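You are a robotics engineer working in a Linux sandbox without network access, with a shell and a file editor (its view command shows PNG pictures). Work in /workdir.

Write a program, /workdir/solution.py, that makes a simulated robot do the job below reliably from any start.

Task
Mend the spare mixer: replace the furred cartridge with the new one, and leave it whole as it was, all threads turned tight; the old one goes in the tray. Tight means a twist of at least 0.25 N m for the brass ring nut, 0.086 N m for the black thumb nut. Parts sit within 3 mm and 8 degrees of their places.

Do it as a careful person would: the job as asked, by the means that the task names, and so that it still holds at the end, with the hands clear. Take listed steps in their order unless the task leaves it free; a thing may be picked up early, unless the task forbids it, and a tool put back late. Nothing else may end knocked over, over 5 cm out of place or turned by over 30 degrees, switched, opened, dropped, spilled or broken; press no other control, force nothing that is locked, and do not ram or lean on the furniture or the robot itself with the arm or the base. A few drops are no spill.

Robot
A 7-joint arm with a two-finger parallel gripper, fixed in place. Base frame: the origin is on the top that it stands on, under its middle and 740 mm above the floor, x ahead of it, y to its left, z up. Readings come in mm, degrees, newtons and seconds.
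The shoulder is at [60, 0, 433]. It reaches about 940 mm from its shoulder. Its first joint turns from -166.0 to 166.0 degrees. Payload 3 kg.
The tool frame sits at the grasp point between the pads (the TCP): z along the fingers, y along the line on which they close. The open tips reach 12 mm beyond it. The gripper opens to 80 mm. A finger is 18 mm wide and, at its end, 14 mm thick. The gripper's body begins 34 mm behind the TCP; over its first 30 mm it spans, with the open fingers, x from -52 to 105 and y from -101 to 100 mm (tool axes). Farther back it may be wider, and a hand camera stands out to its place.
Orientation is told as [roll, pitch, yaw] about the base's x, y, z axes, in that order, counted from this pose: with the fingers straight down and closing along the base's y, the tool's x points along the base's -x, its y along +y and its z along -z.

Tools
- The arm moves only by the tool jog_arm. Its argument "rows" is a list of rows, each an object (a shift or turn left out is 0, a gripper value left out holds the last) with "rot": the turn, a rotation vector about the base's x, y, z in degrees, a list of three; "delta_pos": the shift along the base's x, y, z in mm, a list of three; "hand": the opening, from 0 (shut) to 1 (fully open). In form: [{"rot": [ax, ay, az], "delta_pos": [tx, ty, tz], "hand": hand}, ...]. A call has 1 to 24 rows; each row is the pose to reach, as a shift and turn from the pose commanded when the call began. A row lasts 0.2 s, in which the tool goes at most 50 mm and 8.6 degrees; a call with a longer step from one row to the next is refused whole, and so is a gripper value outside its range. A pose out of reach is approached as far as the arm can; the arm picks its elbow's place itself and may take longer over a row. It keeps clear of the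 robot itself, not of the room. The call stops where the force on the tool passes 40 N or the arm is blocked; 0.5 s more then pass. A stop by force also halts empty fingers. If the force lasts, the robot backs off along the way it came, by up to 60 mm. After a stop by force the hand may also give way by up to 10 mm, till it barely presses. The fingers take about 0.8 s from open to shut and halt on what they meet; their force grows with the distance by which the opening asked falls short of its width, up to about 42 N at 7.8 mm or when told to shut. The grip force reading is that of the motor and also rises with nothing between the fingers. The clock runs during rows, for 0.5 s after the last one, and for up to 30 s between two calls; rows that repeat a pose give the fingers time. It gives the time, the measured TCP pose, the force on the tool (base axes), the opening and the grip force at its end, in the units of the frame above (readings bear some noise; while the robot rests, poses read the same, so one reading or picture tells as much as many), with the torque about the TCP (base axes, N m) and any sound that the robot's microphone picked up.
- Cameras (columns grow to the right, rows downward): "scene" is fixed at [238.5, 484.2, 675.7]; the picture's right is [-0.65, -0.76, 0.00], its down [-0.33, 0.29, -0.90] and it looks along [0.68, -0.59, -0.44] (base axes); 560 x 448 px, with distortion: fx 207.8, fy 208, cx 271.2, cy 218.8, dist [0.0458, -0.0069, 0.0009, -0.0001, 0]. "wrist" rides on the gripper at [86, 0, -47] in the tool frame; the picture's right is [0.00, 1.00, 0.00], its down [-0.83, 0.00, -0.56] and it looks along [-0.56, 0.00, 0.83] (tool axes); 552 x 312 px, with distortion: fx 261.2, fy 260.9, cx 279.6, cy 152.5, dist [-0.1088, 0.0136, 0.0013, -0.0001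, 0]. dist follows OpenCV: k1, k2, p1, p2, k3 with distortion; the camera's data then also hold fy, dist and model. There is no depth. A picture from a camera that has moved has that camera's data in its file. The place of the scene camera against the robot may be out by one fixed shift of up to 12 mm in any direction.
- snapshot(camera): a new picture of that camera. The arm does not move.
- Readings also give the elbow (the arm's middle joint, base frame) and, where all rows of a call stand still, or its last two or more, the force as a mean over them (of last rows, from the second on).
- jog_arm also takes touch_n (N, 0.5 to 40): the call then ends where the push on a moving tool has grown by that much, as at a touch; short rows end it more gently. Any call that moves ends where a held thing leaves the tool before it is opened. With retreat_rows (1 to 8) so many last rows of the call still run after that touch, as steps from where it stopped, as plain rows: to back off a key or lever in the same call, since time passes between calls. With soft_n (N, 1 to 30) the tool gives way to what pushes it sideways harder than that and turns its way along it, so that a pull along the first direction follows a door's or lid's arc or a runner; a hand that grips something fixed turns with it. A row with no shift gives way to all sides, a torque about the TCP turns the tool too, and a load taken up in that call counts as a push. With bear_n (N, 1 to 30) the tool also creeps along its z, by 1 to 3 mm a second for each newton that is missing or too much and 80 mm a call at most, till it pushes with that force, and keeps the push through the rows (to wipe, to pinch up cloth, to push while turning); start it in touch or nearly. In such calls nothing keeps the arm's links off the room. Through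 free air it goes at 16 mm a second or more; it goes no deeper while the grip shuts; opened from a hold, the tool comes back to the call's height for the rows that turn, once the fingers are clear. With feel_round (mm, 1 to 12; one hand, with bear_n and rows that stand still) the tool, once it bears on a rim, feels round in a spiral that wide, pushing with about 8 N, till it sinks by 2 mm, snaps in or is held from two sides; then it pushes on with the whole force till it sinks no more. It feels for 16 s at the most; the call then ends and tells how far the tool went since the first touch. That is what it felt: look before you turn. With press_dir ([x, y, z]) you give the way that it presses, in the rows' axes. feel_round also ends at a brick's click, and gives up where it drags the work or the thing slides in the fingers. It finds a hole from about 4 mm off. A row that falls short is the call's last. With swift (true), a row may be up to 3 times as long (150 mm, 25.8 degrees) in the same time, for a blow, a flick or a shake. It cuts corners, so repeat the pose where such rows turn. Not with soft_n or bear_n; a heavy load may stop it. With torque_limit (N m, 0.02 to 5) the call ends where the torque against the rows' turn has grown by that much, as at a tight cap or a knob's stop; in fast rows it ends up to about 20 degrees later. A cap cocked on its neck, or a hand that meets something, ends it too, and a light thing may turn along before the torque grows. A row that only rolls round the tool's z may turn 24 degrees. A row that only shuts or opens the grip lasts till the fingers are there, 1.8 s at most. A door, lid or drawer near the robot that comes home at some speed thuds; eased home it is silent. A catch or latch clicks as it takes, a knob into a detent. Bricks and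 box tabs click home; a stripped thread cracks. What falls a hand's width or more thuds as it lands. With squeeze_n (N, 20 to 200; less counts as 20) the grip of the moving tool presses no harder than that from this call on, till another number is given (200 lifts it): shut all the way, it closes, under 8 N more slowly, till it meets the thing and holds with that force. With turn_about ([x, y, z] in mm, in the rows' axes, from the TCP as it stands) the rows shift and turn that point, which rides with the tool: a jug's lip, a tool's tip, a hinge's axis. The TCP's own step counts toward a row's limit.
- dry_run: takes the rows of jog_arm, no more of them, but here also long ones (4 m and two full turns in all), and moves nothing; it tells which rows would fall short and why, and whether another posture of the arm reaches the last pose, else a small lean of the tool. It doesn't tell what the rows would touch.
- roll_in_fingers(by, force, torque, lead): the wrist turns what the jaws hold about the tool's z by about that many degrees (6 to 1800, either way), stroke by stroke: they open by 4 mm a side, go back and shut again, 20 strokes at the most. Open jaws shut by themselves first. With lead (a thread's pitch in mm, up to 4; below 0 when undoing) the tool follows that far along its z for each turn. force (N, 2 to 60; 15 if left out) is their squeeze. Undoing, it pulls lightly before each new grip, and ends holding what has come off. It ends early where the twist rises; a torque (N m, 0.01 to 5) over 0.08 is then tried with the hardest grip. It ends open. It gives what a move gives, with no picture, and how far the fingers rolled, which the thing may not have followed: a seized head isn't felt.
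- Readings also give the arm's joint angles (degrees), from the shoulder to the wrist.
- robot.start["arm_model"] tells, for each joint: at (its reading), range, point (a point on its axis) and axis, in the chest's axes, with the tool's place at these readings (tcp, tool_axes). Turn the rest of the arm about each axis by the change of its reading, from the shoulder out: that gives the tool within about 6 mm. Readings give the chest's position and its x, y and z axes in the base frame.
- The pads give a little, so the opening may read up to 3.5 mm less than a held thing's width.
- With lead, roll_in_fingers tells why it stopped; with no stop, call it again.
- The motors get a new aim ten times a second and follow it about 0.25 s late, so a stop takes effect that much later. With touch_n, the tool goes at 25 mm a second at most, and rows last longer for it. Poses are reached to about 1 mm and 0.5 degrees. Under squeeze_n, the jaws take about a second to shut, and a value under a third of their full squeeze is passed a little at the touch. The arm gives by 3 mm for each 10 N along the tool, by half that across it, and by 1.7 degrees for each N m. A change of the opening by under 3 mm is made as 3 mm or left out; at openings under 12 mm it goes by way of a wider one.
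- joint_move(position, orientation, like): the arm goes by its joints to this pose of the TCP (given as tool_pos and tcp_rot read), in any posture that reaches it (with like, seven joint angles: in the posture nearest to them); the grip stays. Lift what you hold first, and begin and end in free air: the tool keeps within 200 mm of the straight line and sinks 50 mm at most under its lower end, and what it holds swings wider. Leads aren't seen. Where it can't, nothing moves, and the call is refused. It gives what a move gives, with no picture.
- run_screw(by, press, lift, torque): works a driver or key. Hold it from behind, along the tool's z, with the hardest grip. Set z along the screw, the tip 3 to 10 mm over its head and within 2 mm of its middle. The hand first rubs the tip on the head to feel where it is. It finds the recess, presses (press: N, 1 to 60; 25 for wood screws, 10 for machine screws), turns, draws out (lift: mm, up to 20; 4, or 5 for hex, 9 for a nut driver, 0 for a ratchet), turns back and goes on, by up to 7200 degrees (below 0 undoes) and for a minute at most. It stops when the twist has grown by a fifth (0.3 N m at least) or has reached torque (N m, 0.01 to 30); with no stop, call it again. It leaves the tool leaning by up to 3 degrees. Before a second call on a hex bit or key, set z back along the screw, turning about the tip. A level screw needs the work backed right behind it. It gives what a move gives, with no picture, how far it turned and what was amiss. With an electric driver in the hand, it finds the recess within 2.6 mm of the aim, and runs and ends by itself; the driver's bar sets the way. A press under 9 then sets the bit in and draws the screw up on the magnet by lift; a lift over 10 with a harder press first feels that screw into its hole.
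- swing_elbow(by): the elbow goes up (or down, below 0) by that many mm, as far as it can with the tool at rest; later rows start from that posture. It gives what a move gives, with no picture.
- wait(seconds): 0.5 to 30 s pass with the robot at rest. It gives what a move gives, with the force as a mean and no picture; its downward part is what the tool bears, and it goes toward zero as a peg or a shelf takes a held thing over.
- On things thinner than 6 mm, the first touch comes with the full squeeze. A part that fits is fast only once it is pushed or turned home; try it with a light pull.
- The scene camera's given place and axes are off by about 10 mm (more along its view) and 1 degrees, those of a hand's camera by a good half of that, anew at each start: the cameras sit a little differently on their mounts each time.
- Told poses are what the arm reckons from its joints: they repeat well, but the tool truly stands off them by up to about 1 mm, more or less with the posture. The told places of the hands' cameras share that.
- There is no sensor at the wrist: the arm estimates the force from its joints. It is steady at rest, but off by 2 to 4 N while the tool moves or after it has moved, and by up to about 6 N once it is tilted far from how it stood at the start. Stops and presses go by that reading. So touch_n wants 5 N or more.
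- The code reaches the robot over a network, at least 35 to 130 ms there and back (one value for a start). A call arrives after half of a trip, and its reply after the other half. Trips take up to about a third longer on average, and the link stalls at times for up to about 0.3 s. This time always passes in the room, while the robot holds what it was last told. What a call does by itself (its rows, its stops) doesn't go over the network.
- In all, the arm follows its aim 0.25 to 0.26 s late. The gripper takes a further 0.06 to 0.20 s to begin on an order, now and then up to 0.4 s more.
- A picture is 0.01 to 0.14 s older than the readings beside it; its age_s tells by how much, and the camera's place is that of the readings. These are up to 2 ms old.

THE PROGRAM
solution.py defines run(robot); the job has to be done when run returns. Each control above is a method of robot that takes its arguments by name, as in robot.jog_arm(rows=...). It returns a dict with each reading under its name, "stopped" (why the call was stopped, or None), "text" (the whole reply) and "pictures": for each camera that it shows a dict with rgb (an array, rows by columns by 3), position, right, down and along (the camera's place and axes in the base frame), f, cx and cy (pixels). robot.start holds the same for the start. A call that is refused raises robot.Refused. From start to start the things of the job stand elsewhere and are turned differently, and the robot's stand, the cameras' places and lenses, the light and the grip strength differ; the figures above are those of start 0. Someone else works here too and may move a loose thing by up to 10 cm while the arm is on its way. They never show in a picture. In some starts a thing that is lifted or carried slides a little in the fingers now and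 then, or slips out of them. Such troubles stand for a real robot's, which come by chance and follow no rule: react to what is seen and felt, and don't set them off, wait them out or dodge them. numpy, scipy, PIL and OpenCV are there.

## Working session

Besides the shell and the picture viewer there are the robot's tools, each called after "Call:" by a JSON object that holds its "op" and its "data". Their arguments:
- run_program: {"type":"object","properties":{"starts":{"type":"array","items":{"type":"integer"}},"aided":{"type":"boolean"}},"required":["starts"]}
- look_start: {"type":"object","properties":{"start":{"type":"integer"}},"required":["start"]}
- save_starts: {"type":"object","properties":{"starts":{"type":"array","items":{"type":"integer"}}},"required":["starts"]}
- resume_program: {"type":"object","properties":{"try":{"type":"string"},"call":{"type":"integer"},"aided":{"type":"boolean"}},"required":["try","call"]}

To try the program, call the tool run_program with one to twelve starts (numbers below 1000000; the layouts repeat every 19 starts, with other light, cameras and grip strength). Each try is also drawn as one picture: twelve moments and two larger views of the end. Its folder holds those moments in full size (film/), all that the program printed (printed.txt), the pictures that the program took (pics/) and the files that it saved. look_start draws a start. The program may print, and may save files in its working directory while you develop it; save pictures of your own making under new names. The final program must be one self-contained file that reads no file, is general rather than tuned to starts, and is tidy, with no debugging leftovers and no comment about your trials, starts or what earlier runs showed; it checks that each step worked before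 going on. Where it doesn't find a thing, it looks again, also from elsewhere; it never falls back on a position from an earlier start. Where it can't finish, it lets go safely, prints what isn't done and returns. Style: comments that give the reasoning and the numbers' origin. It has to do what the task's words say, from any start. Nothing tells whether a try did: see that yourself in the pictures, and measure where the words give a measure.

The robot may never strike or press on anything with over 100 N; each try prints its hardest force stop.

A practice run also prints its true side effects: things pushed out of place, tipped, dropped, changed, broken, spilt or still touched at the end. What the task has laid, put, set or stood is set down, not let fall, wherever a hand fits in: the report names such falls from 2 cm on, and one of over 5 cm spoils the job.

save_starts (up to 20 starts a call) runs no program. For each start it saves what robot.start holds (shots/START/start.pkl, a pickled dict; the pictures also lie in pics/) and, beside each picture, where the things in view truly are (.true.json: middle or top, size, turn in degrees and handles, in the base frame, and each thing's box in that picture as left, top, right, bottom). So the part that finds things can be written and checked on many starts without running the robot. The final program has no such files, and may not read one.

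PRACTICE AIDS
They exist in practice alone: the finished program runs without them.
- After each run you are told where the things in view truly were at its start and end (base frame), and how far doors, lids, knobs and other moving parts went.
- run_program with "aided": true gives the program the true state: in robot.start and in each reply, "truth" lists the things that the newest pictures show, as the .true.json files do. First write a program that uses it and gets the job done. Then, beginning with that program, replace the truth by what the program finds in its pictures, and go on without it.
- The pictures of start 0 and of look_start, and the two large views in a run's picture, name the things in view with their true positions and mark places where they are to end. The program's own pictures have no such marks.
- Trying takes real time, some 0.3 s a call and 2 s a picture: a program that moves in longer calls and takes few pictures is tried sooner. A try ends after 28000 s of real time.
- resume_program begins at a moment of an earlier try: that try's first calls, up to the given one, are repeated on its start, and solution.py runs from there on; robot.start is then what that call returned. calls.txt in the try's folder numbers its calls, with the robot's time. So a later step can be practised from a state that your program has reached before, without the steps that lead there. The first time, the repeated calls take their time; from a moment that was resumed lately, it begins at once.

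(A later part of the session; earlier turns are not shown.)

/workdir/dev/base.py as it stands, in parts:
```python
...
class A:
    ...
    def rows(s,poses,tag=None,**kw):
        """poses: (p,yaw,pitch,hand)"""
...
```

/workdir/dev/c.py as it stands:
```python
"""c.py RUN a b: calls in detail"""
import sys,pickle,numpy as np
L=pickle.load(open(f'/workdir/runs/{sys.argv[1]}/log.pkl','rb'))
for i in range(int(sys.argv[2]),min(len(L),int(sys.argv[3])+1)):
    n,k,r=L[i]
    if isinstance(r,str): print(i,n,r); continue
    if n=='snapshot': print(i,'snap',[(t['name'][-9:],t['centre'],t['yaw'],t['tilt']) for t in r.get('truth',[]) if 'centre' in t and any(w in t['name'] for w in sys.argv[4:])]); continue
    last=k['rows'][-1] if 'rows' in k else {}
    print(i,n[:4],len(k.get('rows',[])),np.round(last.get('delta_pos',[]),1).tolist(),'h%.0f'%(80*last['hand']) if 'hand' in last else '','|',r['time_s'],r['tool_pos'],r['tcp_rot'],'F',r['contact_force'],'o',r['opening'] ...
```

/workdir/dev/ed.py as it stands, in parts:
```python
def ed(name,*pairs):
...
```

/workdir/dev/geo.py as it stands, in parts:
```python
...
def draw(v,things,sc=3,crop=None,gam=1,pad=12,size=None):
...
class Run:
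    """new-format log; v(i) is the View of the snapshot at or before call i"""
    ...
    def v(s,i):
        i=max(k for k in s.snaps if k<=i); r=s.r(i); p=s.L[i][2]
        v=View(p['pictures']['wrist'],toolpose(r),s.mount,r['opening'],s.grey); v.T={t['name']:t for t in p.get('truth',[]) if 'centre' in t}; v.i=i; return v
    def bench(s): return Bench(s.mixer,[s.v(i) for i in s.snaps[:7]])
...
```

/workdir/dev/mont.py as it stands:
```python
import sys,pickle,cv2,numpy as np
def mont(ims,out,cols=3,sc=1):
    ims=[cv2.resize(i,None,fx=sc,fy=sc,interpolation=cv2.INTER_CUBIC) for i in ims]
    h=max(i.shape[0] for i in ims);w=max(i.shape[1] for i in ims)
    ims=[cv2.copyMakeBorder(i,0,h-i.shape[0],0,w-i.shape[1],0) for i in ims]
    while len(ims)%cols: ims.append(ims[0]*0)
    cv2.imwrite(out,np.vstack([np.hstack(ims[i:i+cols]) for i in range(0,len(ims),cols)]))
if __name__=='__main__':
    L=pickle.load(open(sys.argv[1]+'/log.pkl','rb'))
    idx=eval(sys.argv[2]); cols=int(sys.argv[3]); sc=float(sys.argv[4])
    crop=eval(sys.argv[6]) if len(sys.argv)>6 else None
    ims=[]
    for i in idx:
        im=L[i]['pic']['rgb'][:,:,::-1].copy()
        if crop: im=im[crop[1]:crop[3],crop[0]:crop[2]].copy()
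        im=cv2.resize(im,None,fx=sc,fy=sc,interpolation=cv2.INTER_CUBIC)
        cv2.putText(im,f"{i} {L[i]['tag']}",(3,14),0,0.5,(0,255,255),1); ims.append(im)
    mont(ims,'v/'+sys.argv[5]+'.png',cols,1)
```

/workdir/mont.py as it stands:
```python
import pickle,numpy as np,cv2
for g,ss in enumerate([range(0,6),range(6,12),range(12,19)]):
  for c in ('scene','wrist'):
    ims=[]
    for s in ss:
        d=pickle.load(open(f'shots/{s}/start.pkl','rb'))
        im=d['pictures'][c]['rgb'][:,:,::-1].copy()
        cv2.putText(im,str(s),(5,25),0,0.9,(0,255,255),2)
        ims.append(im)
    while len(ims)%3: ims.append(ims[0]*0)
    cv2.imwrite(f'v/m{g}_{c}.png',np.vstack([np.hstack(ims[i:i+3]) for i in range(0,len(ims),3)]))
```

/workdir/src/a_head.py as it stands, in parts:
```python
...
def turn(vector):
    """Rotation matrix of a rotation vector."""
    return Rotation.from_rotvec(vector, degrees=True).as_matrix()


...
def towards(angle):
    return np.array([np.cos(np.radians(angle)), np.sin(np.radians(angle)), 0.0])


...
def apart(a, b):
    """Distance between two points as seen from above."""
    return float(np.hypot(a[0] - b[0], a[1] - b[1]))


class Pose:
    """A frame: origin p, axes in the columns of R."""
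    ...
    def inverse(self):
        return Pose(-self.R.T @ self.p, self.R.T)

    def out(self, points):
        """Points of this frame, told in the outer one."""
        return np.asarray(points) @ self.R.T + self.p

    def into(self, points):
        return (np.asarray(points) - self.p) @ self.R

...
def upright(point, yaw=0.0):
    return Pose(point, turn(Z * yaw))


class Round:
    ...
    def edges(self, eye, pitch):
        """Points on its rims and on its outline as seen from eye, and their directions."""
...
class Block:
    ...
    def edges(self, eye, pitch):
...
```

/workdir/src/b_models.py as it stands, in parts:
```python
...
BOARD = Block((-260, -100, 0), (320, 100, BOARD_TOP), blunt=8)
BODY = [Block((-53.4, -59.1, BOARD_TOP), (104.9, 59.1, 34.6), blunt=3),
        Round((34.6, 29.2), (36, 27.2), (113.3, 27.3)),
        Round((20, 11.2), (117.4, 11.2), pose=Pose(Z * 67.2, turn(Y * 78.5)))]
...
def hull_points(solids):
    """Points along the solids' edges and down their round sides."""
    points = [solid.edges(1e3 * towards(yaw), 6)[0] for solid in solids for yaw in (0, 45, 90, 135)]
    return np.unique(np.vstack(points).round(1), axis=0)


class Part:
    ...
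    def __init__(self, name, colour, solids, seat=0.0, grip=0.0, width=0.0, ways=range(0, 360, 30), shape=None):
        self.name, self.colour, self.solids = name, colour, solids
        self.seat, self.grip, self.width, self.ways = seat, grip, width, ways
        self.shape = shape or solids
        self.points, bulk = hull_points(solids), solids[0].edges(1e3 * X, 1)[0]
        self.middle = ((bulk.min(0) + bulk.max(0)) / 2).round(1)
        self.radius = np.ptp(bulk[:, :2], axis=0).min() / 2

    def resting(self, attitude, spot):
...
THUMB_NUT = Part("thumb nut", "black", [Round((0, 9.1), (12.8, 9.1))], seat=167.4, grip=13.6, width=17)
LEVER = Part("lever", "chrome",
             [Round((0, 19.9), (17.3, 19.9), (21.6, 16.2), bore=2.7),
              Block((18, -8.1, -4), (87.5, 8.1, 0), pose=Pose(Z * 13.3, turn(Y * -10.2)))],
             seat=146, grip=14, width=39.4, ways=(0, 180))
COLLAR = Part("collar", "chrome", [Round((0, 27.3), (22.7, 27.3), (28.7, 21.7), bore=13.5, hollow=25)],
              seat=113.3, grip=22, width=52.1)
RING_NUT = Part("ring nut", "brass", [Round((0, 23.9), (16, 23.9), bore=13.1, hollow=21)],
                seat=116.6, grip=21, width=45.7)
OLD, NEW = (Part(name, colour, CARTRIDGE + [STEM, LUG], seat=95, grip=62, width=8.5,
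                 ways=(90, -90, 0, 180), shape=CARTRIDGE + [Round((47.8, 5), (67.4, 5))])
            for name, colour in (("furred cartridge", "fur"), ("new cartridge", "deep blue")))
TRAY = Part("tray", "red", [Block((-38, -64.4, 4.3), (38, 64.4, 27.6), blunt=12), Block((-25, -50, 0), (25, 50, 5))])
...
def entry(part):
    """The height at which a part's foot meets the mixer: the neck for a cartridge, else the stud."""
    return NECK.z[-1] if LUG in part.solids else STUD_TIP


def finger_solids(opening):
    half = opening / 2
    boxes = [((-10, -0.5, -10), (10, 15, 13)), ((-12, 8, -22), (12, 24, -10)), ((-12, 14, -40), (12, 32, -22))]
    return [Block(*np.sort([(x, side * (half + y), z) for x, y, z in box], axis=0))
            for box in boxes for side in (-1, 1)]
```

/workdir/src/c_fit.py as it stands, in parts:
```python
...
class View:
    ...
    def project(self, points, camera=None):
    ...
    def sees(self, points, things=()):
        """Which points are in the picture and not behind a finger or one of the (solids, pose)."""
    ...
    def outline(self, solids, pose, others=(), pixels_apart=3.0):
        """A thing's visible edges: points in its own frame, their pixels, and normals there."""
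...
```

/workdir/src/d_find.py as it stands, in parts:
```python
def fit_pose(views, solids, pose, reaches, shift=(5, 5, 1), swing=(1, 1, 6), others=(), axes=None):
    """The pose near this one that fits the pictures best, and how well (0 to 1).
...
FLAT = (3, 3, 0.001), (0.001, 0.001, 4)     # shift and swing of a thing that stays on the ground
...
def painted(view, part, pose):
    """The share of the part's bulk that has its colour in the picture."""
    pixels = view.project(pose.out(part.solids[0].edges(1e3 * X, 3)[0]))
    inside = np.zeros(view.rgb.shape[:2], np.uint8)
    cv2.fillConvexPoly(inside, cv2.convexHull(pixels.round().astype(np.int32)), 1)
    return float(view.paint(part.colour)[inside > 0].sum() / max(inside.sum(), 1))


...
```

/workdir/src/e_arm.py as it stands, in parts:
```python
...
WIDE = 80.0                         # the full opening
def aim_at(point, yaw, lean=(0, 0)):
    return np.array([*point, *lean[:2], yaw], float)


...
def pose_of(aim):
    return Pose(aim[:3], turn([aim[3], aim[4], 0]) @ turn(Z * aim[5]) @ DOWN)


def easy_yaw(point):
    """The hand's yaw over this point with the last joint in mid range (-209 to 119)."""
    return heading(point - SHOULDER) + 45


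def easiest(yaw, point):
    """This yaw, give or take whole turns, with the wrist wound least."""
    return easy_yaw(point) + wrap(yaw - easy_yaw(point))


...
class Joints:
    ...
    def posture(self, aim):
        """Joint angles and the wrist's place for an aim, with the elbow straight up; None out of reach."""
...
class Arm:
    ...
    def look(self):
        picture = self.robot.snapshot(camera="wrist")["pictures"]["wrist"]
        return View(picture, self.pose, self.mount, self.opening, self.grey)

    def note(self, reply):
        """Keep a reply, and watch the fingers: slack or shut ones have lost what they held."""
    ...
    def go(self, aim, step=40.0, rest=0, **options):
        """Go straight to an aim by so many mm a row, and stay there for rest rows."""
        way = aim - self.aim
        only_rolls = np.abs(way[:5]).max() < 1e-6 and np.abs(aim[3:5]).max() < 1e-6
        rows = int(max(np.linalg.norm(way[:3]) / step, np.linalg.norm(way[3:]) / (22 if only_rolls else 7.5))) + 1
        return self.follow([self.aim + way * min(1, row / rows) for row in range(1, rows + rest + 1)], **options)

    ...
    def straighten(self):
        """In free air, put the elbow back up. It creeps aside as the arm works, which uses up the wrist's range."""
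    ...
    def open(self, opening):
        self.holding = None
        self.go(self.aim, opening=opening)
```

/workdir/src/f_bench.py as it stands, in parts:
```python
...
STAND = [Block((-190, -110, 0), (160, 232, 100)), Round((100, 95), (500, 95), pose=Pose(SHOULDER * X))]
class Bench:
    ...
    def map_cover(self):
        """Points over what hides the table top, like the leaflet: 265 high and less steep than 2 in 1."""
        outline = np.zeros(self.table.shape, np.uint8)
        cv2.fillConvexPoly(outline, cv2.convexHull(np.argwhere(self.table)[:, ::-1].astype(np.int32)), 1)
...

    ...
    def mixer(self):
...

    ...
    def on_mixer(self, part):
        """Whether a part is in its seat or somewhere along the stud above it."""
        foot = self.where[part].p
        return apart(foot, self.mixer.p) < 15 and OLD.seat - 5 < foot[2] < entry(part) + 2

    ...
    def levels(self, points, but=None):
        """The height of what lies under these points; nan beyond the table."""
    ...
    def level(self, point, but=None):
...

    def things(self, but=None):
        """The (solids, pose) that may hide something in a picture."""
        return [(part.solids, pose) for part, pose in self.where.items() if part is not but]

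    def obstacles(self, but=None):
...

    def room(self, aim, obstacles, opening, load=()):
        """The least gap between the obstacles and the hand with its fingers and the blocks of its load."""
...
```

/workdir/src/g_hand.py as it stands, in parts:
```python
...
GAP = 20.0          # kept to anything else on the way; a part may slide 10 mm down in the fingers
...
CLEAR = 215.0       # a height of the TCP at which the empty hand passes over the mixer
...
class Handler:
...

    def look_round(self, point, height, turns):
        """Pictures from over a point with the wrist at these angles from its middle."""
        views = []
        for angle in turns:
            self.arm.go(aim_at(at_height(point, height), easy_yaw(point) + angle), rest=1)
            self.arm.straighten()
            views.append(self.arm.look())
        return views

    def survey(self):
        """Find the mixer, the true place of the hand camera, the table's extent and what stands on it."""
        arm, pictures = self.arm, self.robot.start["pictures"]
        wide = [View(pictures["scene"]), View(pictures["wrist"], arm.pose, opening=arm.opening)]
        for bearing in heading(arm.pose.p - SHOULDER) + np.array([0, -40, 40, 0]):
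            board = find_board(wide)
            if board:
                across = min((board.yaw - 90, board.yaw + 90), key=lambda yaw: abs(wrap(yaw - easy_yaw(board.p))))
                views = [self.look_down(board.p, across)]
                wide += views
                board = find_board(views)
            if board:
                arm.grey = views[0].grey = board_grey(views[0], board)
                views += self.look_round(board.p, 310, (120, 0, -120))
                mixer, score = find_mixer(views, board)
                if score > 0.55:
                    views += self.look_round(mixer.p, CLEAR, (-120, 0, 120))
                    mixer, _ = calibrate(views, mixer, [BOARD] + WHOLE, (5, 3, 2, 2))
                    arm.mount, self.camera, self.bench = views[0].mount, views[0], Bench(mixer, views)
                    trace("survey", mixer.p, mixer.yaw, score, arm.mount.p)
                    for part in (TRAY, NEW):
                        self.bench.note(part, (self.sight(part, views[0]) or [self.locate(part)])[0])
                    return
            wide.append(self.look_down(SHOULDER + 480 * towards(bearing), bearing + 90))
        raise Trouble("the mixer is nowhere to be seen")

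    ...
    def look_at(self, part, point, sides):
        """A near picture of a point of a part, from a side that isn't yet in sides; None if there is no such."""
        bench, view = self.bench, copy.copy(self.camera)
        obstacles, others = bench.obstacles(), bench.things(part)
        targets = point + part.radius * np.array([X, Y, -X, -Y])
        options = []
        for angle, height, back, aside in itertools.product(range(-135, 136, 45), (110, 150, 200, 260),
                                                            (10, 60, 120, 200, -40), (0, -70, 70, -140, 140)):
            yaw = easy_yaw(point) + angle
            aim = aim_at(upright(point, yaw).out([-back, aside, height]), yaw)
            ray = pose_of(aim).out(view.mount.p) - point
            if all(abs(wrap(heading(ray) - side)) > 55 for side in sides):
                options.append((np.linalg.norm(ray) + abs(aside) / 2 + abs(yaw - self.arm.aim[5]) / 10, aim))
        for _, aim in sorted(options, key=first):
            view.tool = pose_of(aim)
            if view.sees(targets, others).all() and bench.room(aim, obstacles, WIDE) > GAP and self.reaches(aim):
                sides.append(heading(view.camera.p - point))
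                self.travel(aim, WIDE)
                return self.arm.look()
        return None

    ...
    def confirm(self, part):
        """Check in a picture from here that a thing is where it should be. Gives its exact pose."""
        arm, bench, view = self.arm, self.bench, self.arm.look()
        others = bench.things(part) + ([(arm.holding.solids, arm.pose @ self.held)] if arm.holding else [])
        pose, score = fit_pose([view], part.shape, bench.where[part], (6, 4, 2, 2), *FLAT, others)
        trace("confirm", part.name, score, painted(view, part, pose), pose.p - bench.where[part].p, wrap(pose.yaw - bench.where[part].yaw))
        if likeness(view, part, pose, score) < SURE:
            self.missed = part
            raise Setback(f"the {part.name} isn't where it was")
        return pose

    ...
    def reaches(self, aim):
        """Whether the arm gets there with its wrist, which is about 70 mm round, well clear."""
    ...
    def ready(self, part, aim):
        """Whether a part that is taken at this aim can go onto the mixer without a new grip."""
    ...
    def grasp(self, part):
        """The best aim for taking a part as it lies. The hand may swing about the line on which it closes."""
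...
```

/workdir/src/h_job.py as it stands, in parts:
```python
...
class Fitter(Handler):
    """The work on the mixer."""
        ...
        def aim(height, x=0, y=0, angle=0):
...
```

View /workdir/v/a.png

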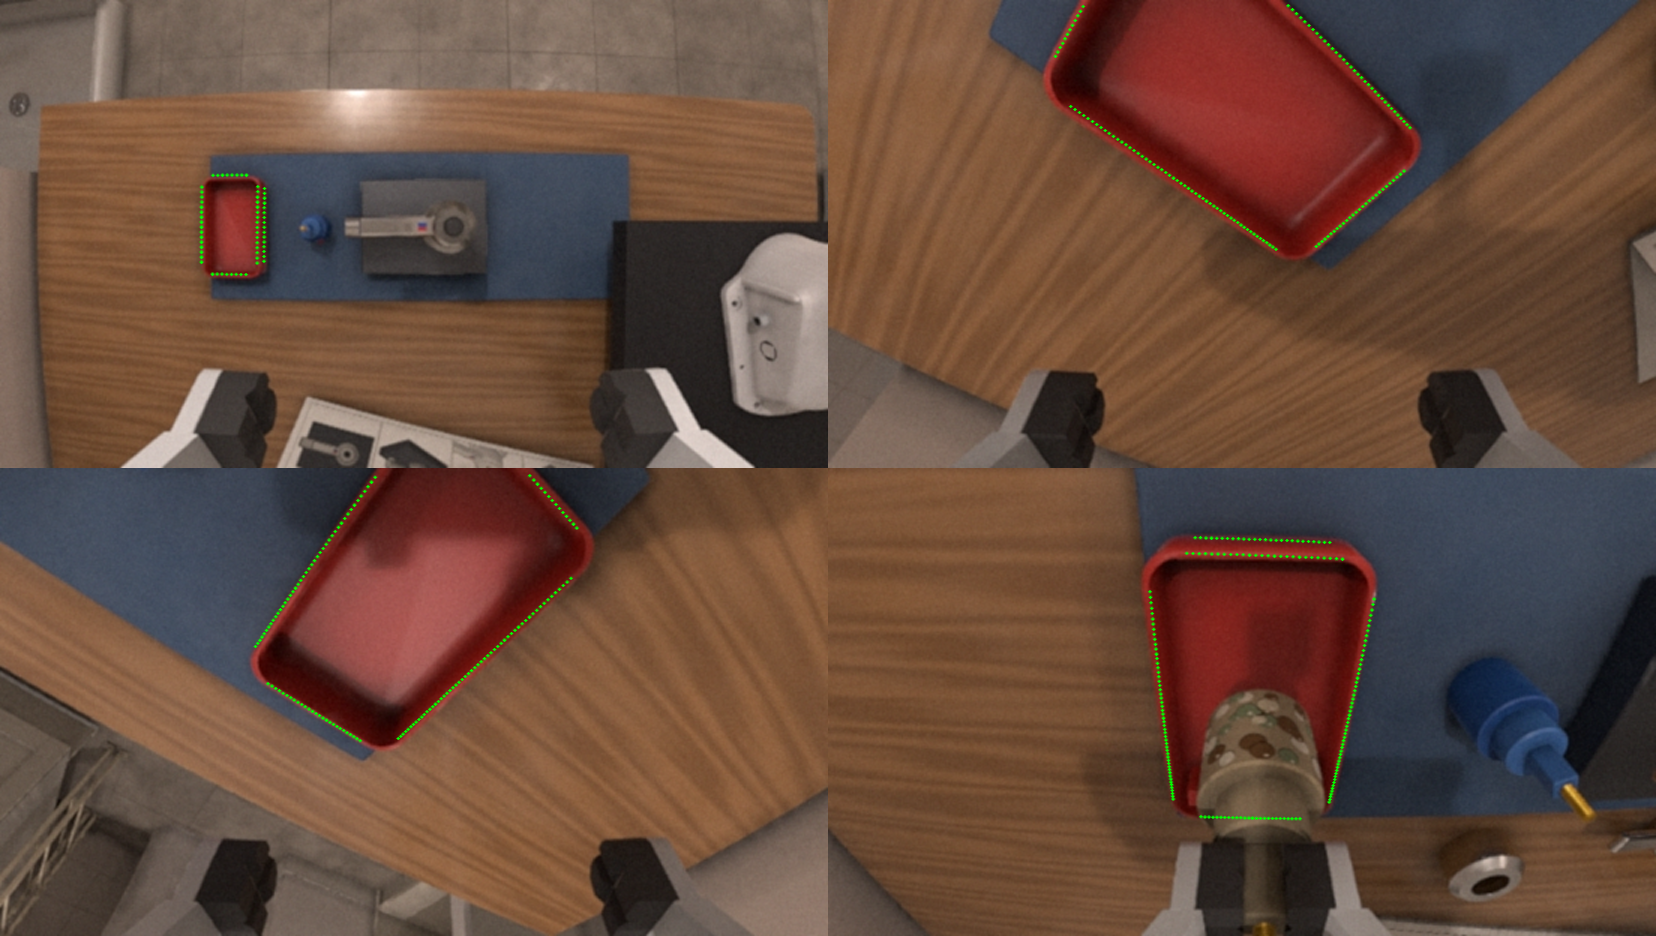

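```bash
cd /workdir && cat > dev/fake.py <<'E'
exec(open('/workdir/dev/geo.py').read())
for f in sorted(glob.glob('/workdir/src/[g-h]_*.py')): exec(compile(open(f).read(),f,'exec'))
def trace(*a): pass
def fitter(R):
    class Rob: start=R.L[0][2]
    F=Fitter(Rob); F.bench=R.bench(); F.camera=R.v(R.snaps[0]); F.arm.mount=R.mount; F.arm.grey=R.grey
    F.bench.note(TRAY,R.mixer@Pose((275,0,10))); return F
E
cat > dev/i3.py <<'E'
exec(open('/workdir/dev/fake.py').read())
R=Run('017_start47'); F=fitter(R); B=F.bench
print(F.arm.joints.range.tolist())
B.note(LEVER,upright((7.7,367.7,0),76)); B.note(COLLAR,upright((-11,529,0))); B.note(THUMB_NUT,upright((201,336,10))); B.note(RING_NUT,upright((124,284,10)))
ob=B.obstacles(RING_NUT)
for yaw in range(0,360,30):
    o=[]
    for sw in (-30,-20,-10,0,10,20,30):
        a=aim_at((124,284,31),easiest(yaw,np.array([124,284,0])),sw*towards(yaw+90)); P=F.arm.joints.posture(a)
        o.append('%5.1f/%s'%(B.room(a,ob,62),'%3.0f'%np.linalg.norm(B.obstacles()-P[1],axis=1).min() if P else ' - '))
    print(yaw,*o)
print(F.arm.joints.posture(aim_at((124,284,31),90)))
E
python dev/i3.py
```

```text
[[-164.0, 164.0], [-99.0, 99.0], [-164.0, 164.0], [6.0, 174.0], [-164.0, 164.0], [-33.0, 179.0], [-209.0, 119.0]]
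0   0.0/ -    0.0/ -    0.0/ -    0.0/109   0.0/143   0.0/144   0.0/147
30   0.0/ -    0.0/ -    0.0/ -    0.0/109   0.0/154   0.0/151   0.0/140
60  -2.8/ -    0.0/ -    0.0/ -    0.0/109   0.0/148   0.0/162   0.0/135
90  -2.8/ -    0.0/ -    0.0/ -    0.0/109   0.0/148   0.0/161   0.0/134
120  -2.8/157   0.0/145   0.0/ -    0.0/109   0.0/156   0.0/156   0.0/136
150  -2.8/158   0.0/143   0.0/132   0.0/110   0.0/154   0.0/148   0.0/141
180  -2.8/147   0.0/144   0.0/143   0.0/110   0.0/143   0.0/144   0.0/150
210  -2.8/140   0.0/150   0.0/ -    0.0/110   0.0/ -    0.0/144   0.0/162
240 -27.4/135  -7.4/162   0.0/148   0.0/110   0.0/ -    0.0/ -    0.0/ - 
270 -27.4/134  -7.4/161   0.0/ -    0.0/109   0.0/ -    0.0/ -    0.0/ - 
300 -27.4/136  -7.4/156   0.0/156   0.0/ -    0.0/ -    0.0/ -    0.0/ - 
330   0.0/ -    0.0/ -    0.0/ -    0.0/109   0.0/132   0.0/143   0.0/158
(array([ 7.72933252e+01,  3.91609407e+01,  0.00000000e+00,  1.61810784e+02,
       -4.11224199e-03, -2.09668072e+01, -1.27114976e+01]), array([104.74990138, 198.15895833, 237.95360871]))
```

View /workdir/runs/017_start47/film.png

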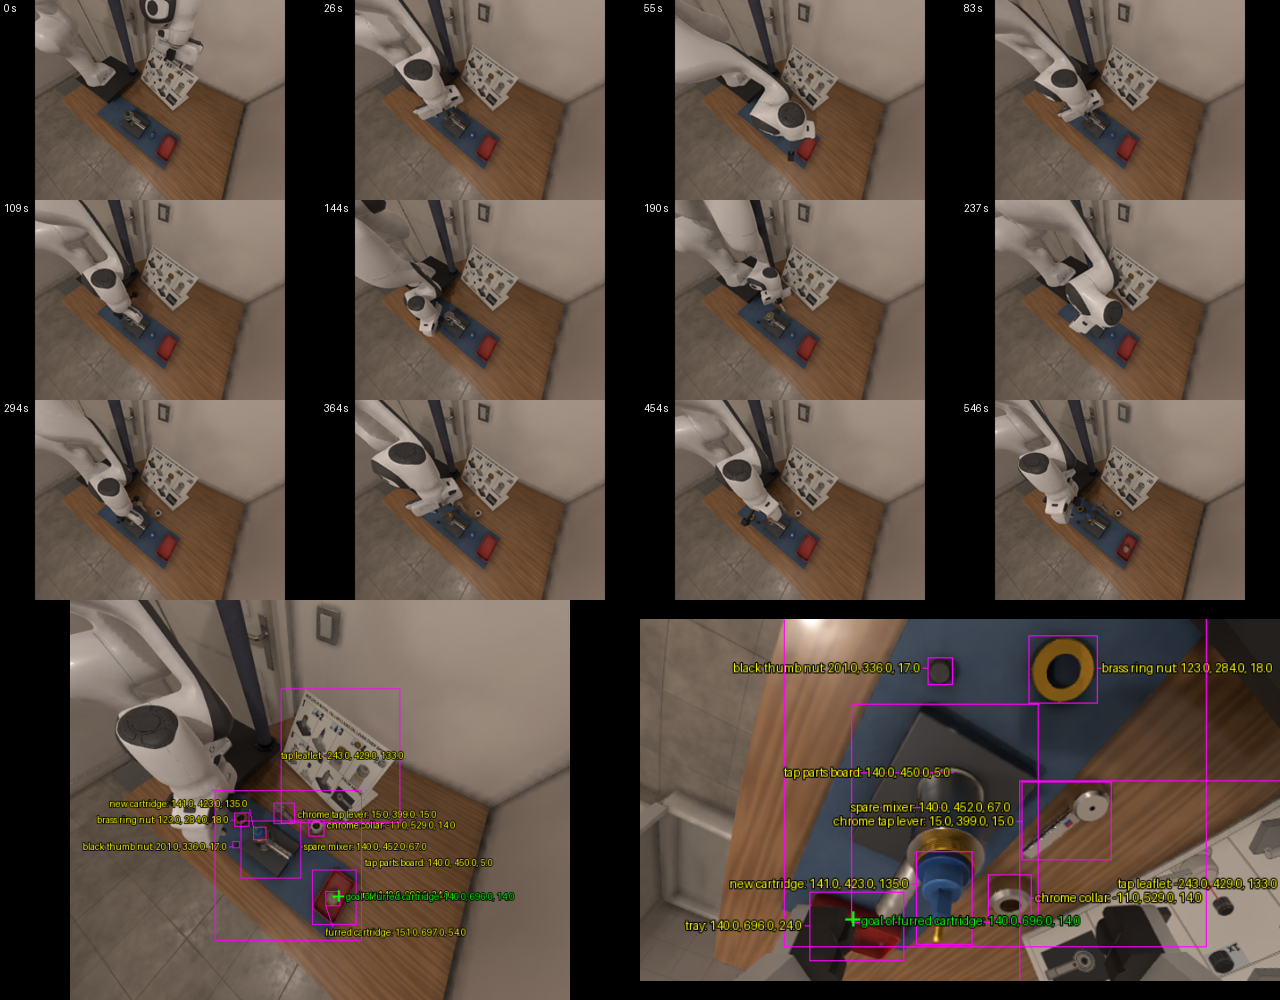

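```bash
cd /workdir && cat > dev/i4.py <<'E'
exec(open('/workdir/dev/fake.py').read())
ims=[]
for name in sys.argv[1:]:
    R=Run(name); F=fitter(R); B=F.bench
    im=np.zeros((121*3,121*3,3),np.uint8); im[cv2.resize(B.table.astype('u1'),None,fx=3,fy=3,interpolation=0)>0]=(40,70,100)
    for pts,col in ((B.map_cover(),None),(hull_points(STAND),(255,0,0)),(R.mixer.out(hull_points([BOARD]+BODY)),(255,255,0))):
        for p,q in zip(pts,R.mixer.into(pts)):
            cv2.circle(im,(int((q[0]+600)*.3),int((q[1]+600)*.3)),1 if col is None else 0,col or (0,255-int(p[2]*.9),255),-1)
    ims.append(lab(im[::-1].copy(),name))
mont(ims,'/workdir/v/a.png',4)
E
python dev/i4.py 017_start47 017_start42 017_start44 015_start38 015_start39 015_start40 015_start41 015_start43 015_start45 015_start46 015_start48 015_start49
```

```text
(no output)
```

View /workdir/v/a.png

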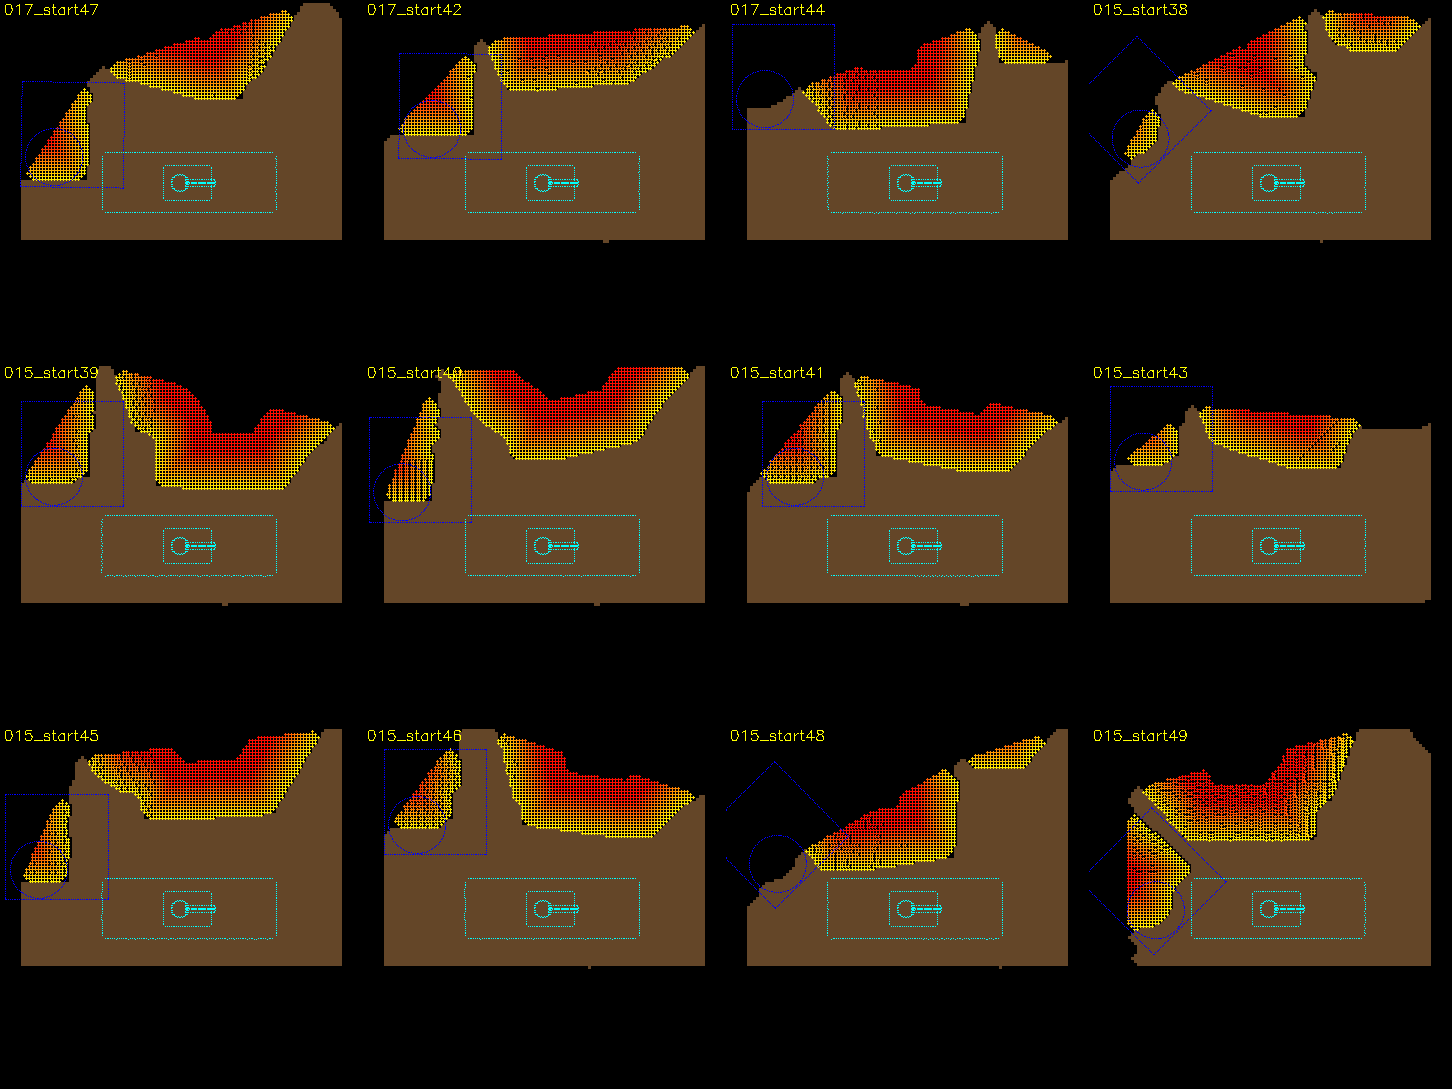

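```bash
cd /workdir && cat > dev/i5.py <<'E'
exec(open('/workdir/dev/fake.py').read())
import time
R=Run(sys.argv[1]); rows={}
for part in (RING_NUT,LEVER,THUMB_NUT):
    F=fitter(R); B=F.bench; t=time.time()
    order=[RING_NUT,COLLAR,LEVER,THUMB_NUT]
    for q in order[order.index(part):]: del B.where[q]
    for v in range(240,-200,-30):
        s=''
        for u in range(-300,400,30):
            p=R.mixer.out([u,v,0]); p[2]=B.level(p)
            if not np.isfinite(p[2]): s+=' '; continue
            if np.hypot(u,v)<45: s+='M'; continue
            B.note(part,upright(p,R.mixer.yaw))
            try: s+='.' if F.ready(part,F.grasp(part)) else 'o'
            except Trouble: s+='X'
        rows.setdefault(v,[]).append(s)
    print(part.name,time.time()-t,end='; ')
print()
for v,s in rows.items(): print('%4d'%v,' | '.join(s))
E
python dev/i5.py 017_start47 & python dev/i5.py 017_start42 > /tmp/o42; wait; cat /tmp/o42
```

```text
ring nut 46.51744985580444; lever 15.648894786834717; thumb nut 49.29593300819397; 
 240 XXXXXo.o..............oo | XXXXXo.XXXXXXXXXXo....oo | XXXXXX.o..............oo
 210 XXXXXo................oo | XXXXXo....oXXXXXo.....oo | XXXXXo................oo
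 180 XXXXXo................oo | XXXXXo................oo | XXXXXo................oo
 150 XXXXXo................oo | XXXXXo................oo | XXXXXo................oo
 120 XXXXXo................oo | XXXXXo..oXXXXo....oXX.oo | XXXXXo................oo
  90 XXXXXo................oo | XXXXXo..XXXXXXo...XXX.oo | XXXXXo................oo
  60 XXXXXX..oXXXooo.......oo | XXXXXX..XXXXXXo...X.X.oo | XXXXXX..XXXXXXooooX.o.oo
  30 XXXXXXoXXMMMXooo...X..oo | XXXXXXXXXMMMXXXo..XXX.oo | XXXXXXXXoMMMXXXooo.X..oo
   0 XXXXXX..XMMMXXXo......oo | XXXXXXXXXMMMXXXo..X.X.oo | XXXXXX..XMMMXXXoooo...oo
 -30 XXoooo..XMMMXooo...X..oo | XXXXXXXXXMMMXXXo..XXX.oo | XXXXXo..oMMMoXXooo.X..oX
 -60 ooooo...oXXoooo.......oo | XXXXX...XXXXXXo...X.X.oo | ooooo...oXXXXXooooX.o.oX
 -90 ooo.........oo.......ooo | XXXXo...XXXXXXo...XXXooX | ooo........oooooo....ooX
-120 ooo..................ooX | ooXXo...oXXXXo....oXXooX | ooo.........oo.......ooX
-150 o....................ooX | o....................ooX | o....................ooX
-180 .....................ooX | ....................ooXX | ....................oooX
ring nut 43.321348905563354; lever 14.974269390106201; thumb nut 45.42714309692383; 
 240    XXXXoo............... |    XXXXXXXXXXXXX........ |    XXXXoo...............
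 210    XXXXo................ |    XXXXooo.............. |    XXXXo................
 180    XXXXo................ |    XXXXooo.............. |    XXXXo................
 150 XXXXXXXo................ | XXXXXXXooo.............. | XXXXXXXo................
 120 XXXXXXXo................ | XXXXXXXoXXXXXo....oXo... | XXXXXXXo................
  90 XXXXXXXXo............... | XXXXXXXXXXXXXXo...XXX... | XXXXXXXXo...............
  60 oXooooXXoXXXooo........o | XXXXXXXXXXXXXXo...X.X..o | XXoooXXXXXXXXXo...X.o..o
  30 ooooooo.XMMMXooo...X...o | XXXXXXo.XMMMXXXoooXXX..o | ooooooo.XMMMXXXooo.X...o
   0 ooooo...XMMMXXXo.o.....o | XXXXXXo.XMMMXXXoooX.X..o | ooooo...XMMMXXXooo.....o
 -30 oooo....XMMMXooo...X...o | oooo....XMMMXXXoooXXX..o | oooo....oMMMoXXooo.X...o
 -60 oo......oXXoooo.......oo | oo......XXXXXXo...X.X.oX | oo......oXXXXXooooX.o.oo
 -90 ...........oooo.......oo | ........XXXXXXo...XXX.oX | o..........ooooooo....oo
-120 ............oo........oo | ........oXXXXo....oXX.oX | ...........oooooo.....oo
-150 .....................ooo | .....................ooX | .....................ooo
-180 .....................ooX | .....................ooX | .....................ooX
```

```bash
cd /workdir && python dev/c.py 017_start42 25 50 "new cart" | cut -c1-170; cat > dev/i6.py <<'E'
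exec(open('/workdir/dev/fake.py').read())
R=Run('017_start42')
p=Pose((356.6,558,16.9),turn(Z*181.4)@turn(Y*-90.9))
mont([lab(draw(R.v(i),[(NEW.shape,p)] if i<35 else [],1.6,(100,0,452,312),.7),i) for i in (22,25,28,30,43,48)],'/workdir/v/a.png',3)
E
python dev/i6.py
```

```text
25 snap [('cartridge', [397.0, 558.0, 19.0], -89.0, 90)]
26 jog_ 5 [98.1, -18.3, 0.0] h80 | 44.1 [437.7, 559.7, 127.1] [-0.3, -20.2, -178.3] F [0.2, 1.0, -0.7] o 79.9 0.0  
27 jog_ 2 [0.0, 0.0, -59.3] h80 | 45.1 [437.9, 560.4, 68.2] [-0.2, -20.1, -178.5] F [2.0, 0.4, -0.2] o 79.9 0.1  
28 snap [('cartridge', [397.0, 558.0, 19.0], -89.0, 90)]
29 jog_ 1 [-10.1, 0.0, -14.1] h80 | 46.1 [427.4, 560.0, 53.6] [-0.3, -20.0, -178.1] F [0.6, -2.0, 0.9] o 79.9 0.0  
30 snap [('cartridge', [397.0, 558.0, 19.0], -89.0, 90)]
31 jog_ 1 [-2.8, -0.1, -9.4] h24 | 47.7 [424.1, 559.5, 43.5] [-0.2, -20.1, -178.6] F [-0.6, 1.7, 1.8] o 24.5 0.1  
32 jog_ 2 [0.4, 0.4, 0.4]  | 48.7 [424.9, 560.0, 44.5] [0.3, -19.9, -178.8] F [0.2, 1.6, -0.4] o 24.5 0.0  
33 jog_ 2 [-0.4, -0.1, -0.6]  | 49.7 [424.8, 559.6, 43.5] [-0.2, -20.1, -178.6] F [1.6, -0.4, -0.1] o 24.5 0.0  
34 jog_ 2 [-0.3, 0.3, 0.4]  | 50.7 [424.6, 560.8, 44.5] [0.3, -19.9, -178.8] F [-0.3, 0.1, -0.2] o 24.5 0.0  
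35 jog_ 8 [-10.3, -0.2, -28.2]  | 52.9 [413.4, 560.4, 16.0] [0.3, -19.9, -178.8] F [1.1, 0.9, 0.2] o 24.5 0.1  
36 jog_ 2 [0.0, 0.0, 0.0] h0 | 54.4 [413.5, 560.4, 16.1] [0.3, -19.9, -178.8] F [1.2, 1.0, 0.4] o 9.4 31.9  
37 jog_ 5 [13.7, 0.3, 37.6]  | 56.0 [428.2, 560.5, 54.0] [0.3, -19.9, -178.8] F [1.4, 2.2, 0.2] o 9.4 32.0  
38 jog_ 4 [0.0, 0.0, 153.3]  | 58.0 [427.1, 560.0, 206.5] [0.4, -19.9, -178.8] F [0.9, 1.3, -0.5] o 9.4 31.8  
39 jog_ 24 [-145.1, -267.3, 0.0]  | 63.4 [282.5, 293.3, 206.2] [31.5, 64.3, 33.5] F [1.4, 0.2, -0.5] o 9.4 31.9  
40 jog_ 2 [-12.1, -22.3, 0.0]  | 64.4 [270.7, 270.9, 207.2] [-0.5, 72.0, -1.4] F [1.2, 2.2, -0.9] o 9.4 32.3  
41 join 0 []  | 65.8 [270.4, 270.3, 206.1] [0.1, 72.0, -0.6] F [1.7, 0.8, -0.6] o 9.4 31.9  
42 jog_ 3 [0.0, 0.0, -90.0]  | 67.0 [271.3, 270.6, 116.4] [0.2, 72.1, -0.4] F [0.3, 1.1, 0.1] o 9.4 31.4  
43 snap [('cartridge', [274.0, 270.0, 96.0], -1.0, 2)]
44 jog_ 4 [0.0, 0.0, 135.0]  | 69.3 [270.4, 270.8, 252.1] [0.1, 72.1, -0.5] F [0.4, 2.3, -1.8] o 9.4 31.5  
45 jog_ 18 [-166.4, 121.8, 0.0]  | 73.5 [104.1, 392.5, 251.5] [0.1, 59.9, 89.6] F [1.4, 0.9, -0.7] o 9.4 31.8  
46 join 0 []  | 74.9 [104.1, 392.0, 251.5] [-0.3, 60.2, 89.2] F [0.2, 0.1, 0.2] o 9.4 32.4  
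47 jog_ 4 [0.0, 0.0, -145.9]  | 76.3 [104.8, 392.3, 104.7] [0.1, 59.8, 89.6] F [-0.8, 0.5, -0.5] o 9.4 31.4  
48 snap [('cartridge', [105.0, 399.0, 85.0], 89.0, 11)]
49 jog_ 24 [0.0, 0.0, -47.0]  | 82.0 [104.5, 392.4, 62.9] [0.1, 59.8, 89.6] F [0.9, 0.6, 0.9] o 9.4 31.7  row 24: the force on the tool changed
50 jog_ 1 [0.0, 0.0, 0.0] h24 | 83.2 [104.6, 392.4, 62.9] [0.1, 59.8, 89.6] F [0.7, 0.7, 0.5] o 24.5 0.0  
```

View /workdir/v/a.png

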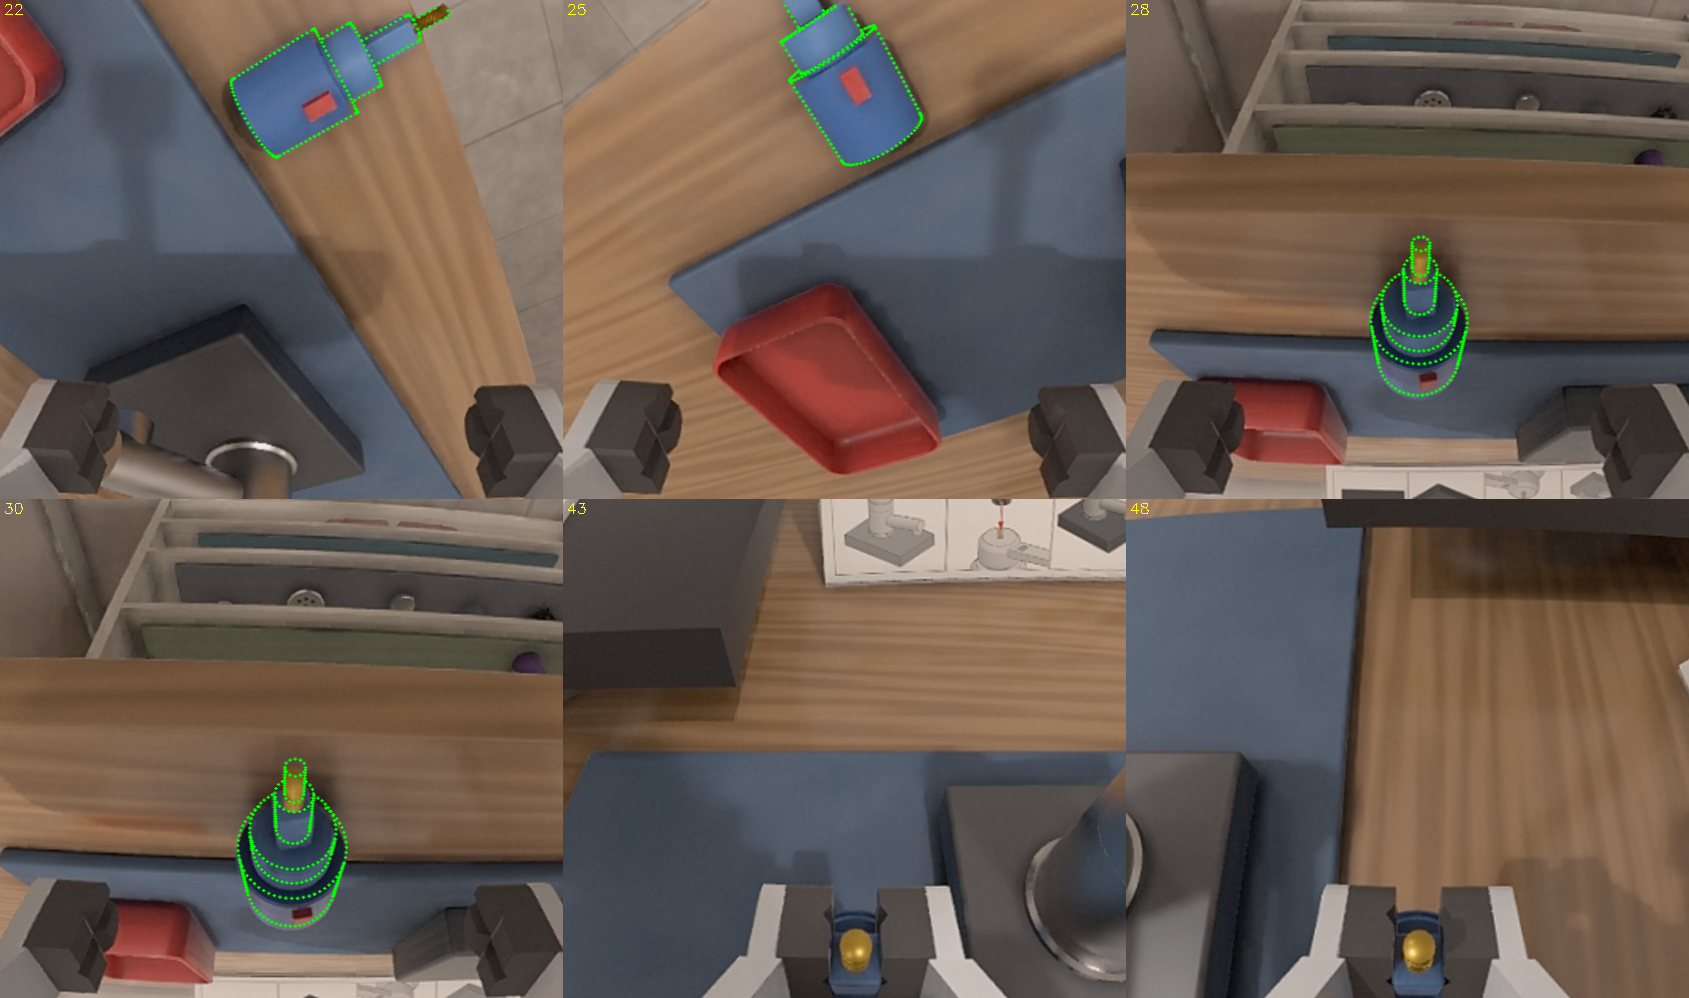

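```bash
cd /workdir && cat > dev/i7.py <<'E'
exec(open('/workdir/dev/fake.py').read())
R=Run('017_start42')
p=Pose((356.6,558,16.9),turn(Z*181.4)@turn(Y*-90.9))
for i in (28,30):
    v=R.v(i)
    for re in ((2,2),(3,2,2),(6,4,2,2)):
        for sh in (FLAT,((3,3,3),FLAT[1])):
            q,s=fit_pose([v],NEW.shape,p,re,*sh); print(i,re,sh[0],round(s,2),(q.p-p.p).round(1))
def vis(v,part,held):
    pts=(v.tool@held).out(hull_points(part.solids[:1])); return round(v.sees(pts).mean(),2), len(v.outline(part.shape,v.tool@held)[0])
v=R.v(43); print('lying',vis(v,NEW,pose_of(aim_at(p.out(Z*62),181.4,20*towards(271.4))).inverse()@p))
for part in (THUMB_NUT,LEVER,COLLAR,RING_NUT,NEW):
    v.fingers=finger_solids(part.width)
    print(part.name,[vis(v,part,pose_of(aim_at(Z*part.grip,0,sw*Y)).inverse()) for sw in (-40,-20,0,20,40,70)])
E
python dev/i7.py
```

```text
28 (2, 2) (3, 3, 0.001) 0.44 [-1.3 -0.6  0. ]
28 (2, 2) (3, 3, 3) 0.52 [2.3 0.1 1.8]
28 (3, 2, 2) (3, 3, 0.001) 0.58 [-3.9 -0.4  0. ]
28 (3, 2, 2) (3, 3, 3) 0.76 [-1.6  0.1  1.3]
28 (6, 4, 2, 2) (3, 3, 0.001) 0.59 [-4.6 -0.4  0. ]
28 (6, 4, 2, 2) (3, 3, 3) 0.77 [-1.6  0.1  1.3]
30 (2, 2) (3, 3, 0.001) 0.45 [-1.3  0.   0. ]
30 (2, 2) (3, 3, 3) 0.48 [ 1.6 -0.3  1.3]
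30 (3, 2, 2) (3, 3, 0.001) 0.46 [-3.6  0.   0. ]
30 (3, 2, 2) (3, 3, 3) 0.59 [0.1 0.1 1.6]
30 (6, 4, 2, 2) (3, 3, 0.001) 0.46 [-4.   0.2  0. ]
30 (6, 4, 2, 2) (3, 3, 3) 0.77 [-1.3  0.2  1.7]
lying (np.float64(0.01), 61)
thumb nut [(np.float64(0.76), 61), (np.float64(0.76), 55), (np.float64(0.76), 53), (np.float64(0.76), 53), (np.float64(0.74), 50), (np.float64(0.59), 53)]
lever [(np.float64(0.74), 152), (np.float64(0.84), 182), (np.float64(0.72), 182), (np.float64(0.67), 209), (np.float64(0.58), 200), (np.float64(0.58), 138)]
collar [(np.float64(0.8), 161), (np.float64(0.91), 352), (np.float64(0.77), 269), (np.float64(0.71), 277), (np.float64(0.59), 252), (np.float64(0.55), 189)]
ring nut [(np.float64(0.92), 146), (np.float64(0.9), 258), (np.float64(0.91), 244), (np.float64(0.82), 213), (np.float64(0.64), 172), (np.float64(0.53), 94)]
new cartridge [(np.float64(1.0), 291), (np.float64(1.0), 267), (np.float64(0.89), 236), (np.float64(0.74), 188), (np.float64(0.45), 147), (np.float64(0.09), 86)]
```

```bash
cd /workdir && python - <<'E'
import sys; sys.path.insert(0,'/workdir/dev'); from ed import ed
ed('b','''        self.points, bulk = hull_points(solids), solids[0].edges(1e3 * X, 1)[0]
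        self.middle = ((bulk.min(0) + bulk.max(0)) / 2).round(1)
        self.radius = np.ptp(bulk[:, :2], axis=0).min() / 2
''','''        self.points, self.bulk = hull_points(solids), solids[0].edges(1e3 * X, 1)[0]
        self.middle = ((self.bulk.min(0) + self.bulk.max(0)) / 2).round(1)
        self.radius = np.ptp(self.bulk[:, :2], axis=0).min() / 2
        self.span = np.linalg.norm(self.points - self.middle, axis=1).max()
''',
'ways=(0, 180))','ways=(0, 20, 40, 140, 160, 180, 200, 220, 320, 340))')
ed('d','view.project(pose.out(part.solids[0].edges(1e3 * X, 3)[0]))','view.project(pose.out(part.bulk))')
ed('f','''    def things(self, but=None):''','''    def under_fingers(self, aim, opening):
        """The least gap between the fingertips and the ground."""
        tips = pose_of(aim).out([(x, side * (opening / 2 + y), 12) for x in (-9, 9) for y in (0, 17) for side in (-1, 1)])
        return np.min(tips[:, 2] - np.nan_to_num(self.levels(tips)))

    def things(self, but=None):''',
'''        foot = self.where[part].p
        return apart(foot, self.mixer.p) < 15 and OLD.seat - 5 < foot[2] < entry(part) + 2''',
'''        pose = self.where[part]
        return apart(pose.p, self.mixer.p) < 15 and OLD.seat - 5 < pose.p[2] < entry(part) + 2''')
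ed('g','''        targets = point + part.radius * np.array([X, Y, -X, -Y])
''','''        around = np.array([towards(angle) for angle in range(0, 360, 45)])
''',
'''            if view.sees(targets, others).all() and bench.room(aim, obstacles, WIDE) > GAP and self.reaches(aim):
''','''            if (view.sees(point + part.span * around).all() and view.sees(point + part.radius * around, others).all()
                    and bench.room(aim, obstacles, WIDE) > GAP and self.reaches(aim)):
''',
('    def look_round(','    def survey('),'''    def look_round(self, points, turns):
        """Pictures from these points with the wrist at these angles from its middle."""
        views = []
        for point, angle in zip(points, turns):
            self.arm.go(aim_at(point, easy_yaw(point) + angle), rest=1)
            self.arm.straighten()
            views.append(self.arm.look())
        return views

''',
'''views += self.look_round(board.p, 310, (120, 0, -120))''','''views += self.look_round(board.out([(x, 0, 300) for x in (-70, 0, 70)]), (120, 0, -120))''',
'''self.look_round(mixer.p, CLEAR, (-120, 0, 120))''','''self.look_round([mixer.out(Z * CLEAR)] * 3, (-120, 0, 120))''',
'''        pose, score = fit_pose([view], part.shape, bench.where[part], (6, 4, 2, 2), *FLAT, others)
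''','''        # In the flat view from a leaning hand, an error in the height would pass for a far shift.
        shift = (3, 3, 3) if np.abs(arm.aim[3:5]).max() > 5 or bench.where[part].tilt > 5 else FLAT[0]
        pose, score = fit_pose([view], part.shape, bench.where[part], (6, 4, 2, 2), shift, FLAT[1], others)
''')
E
cat dev/ed.py
```

```text
def ed(name,*pairs):
    import glob
    p=glob.glob(f'/workdir/src/{name}_*.py')[0]; s=open(p).read()
    for a,b in zip(pairs[::2],pairs[1::2]):
        if isinstance(a,tuple):
            i=s.index(a[0]); j=s.index(a[1],i+1) if a[1] else len(s); s=s[:i]+b+s[j:]
        else:
            assert s.count(a)==1,(s.count(a),a); s=s.replace(a,b)
    open(p,'w').write(s)
```

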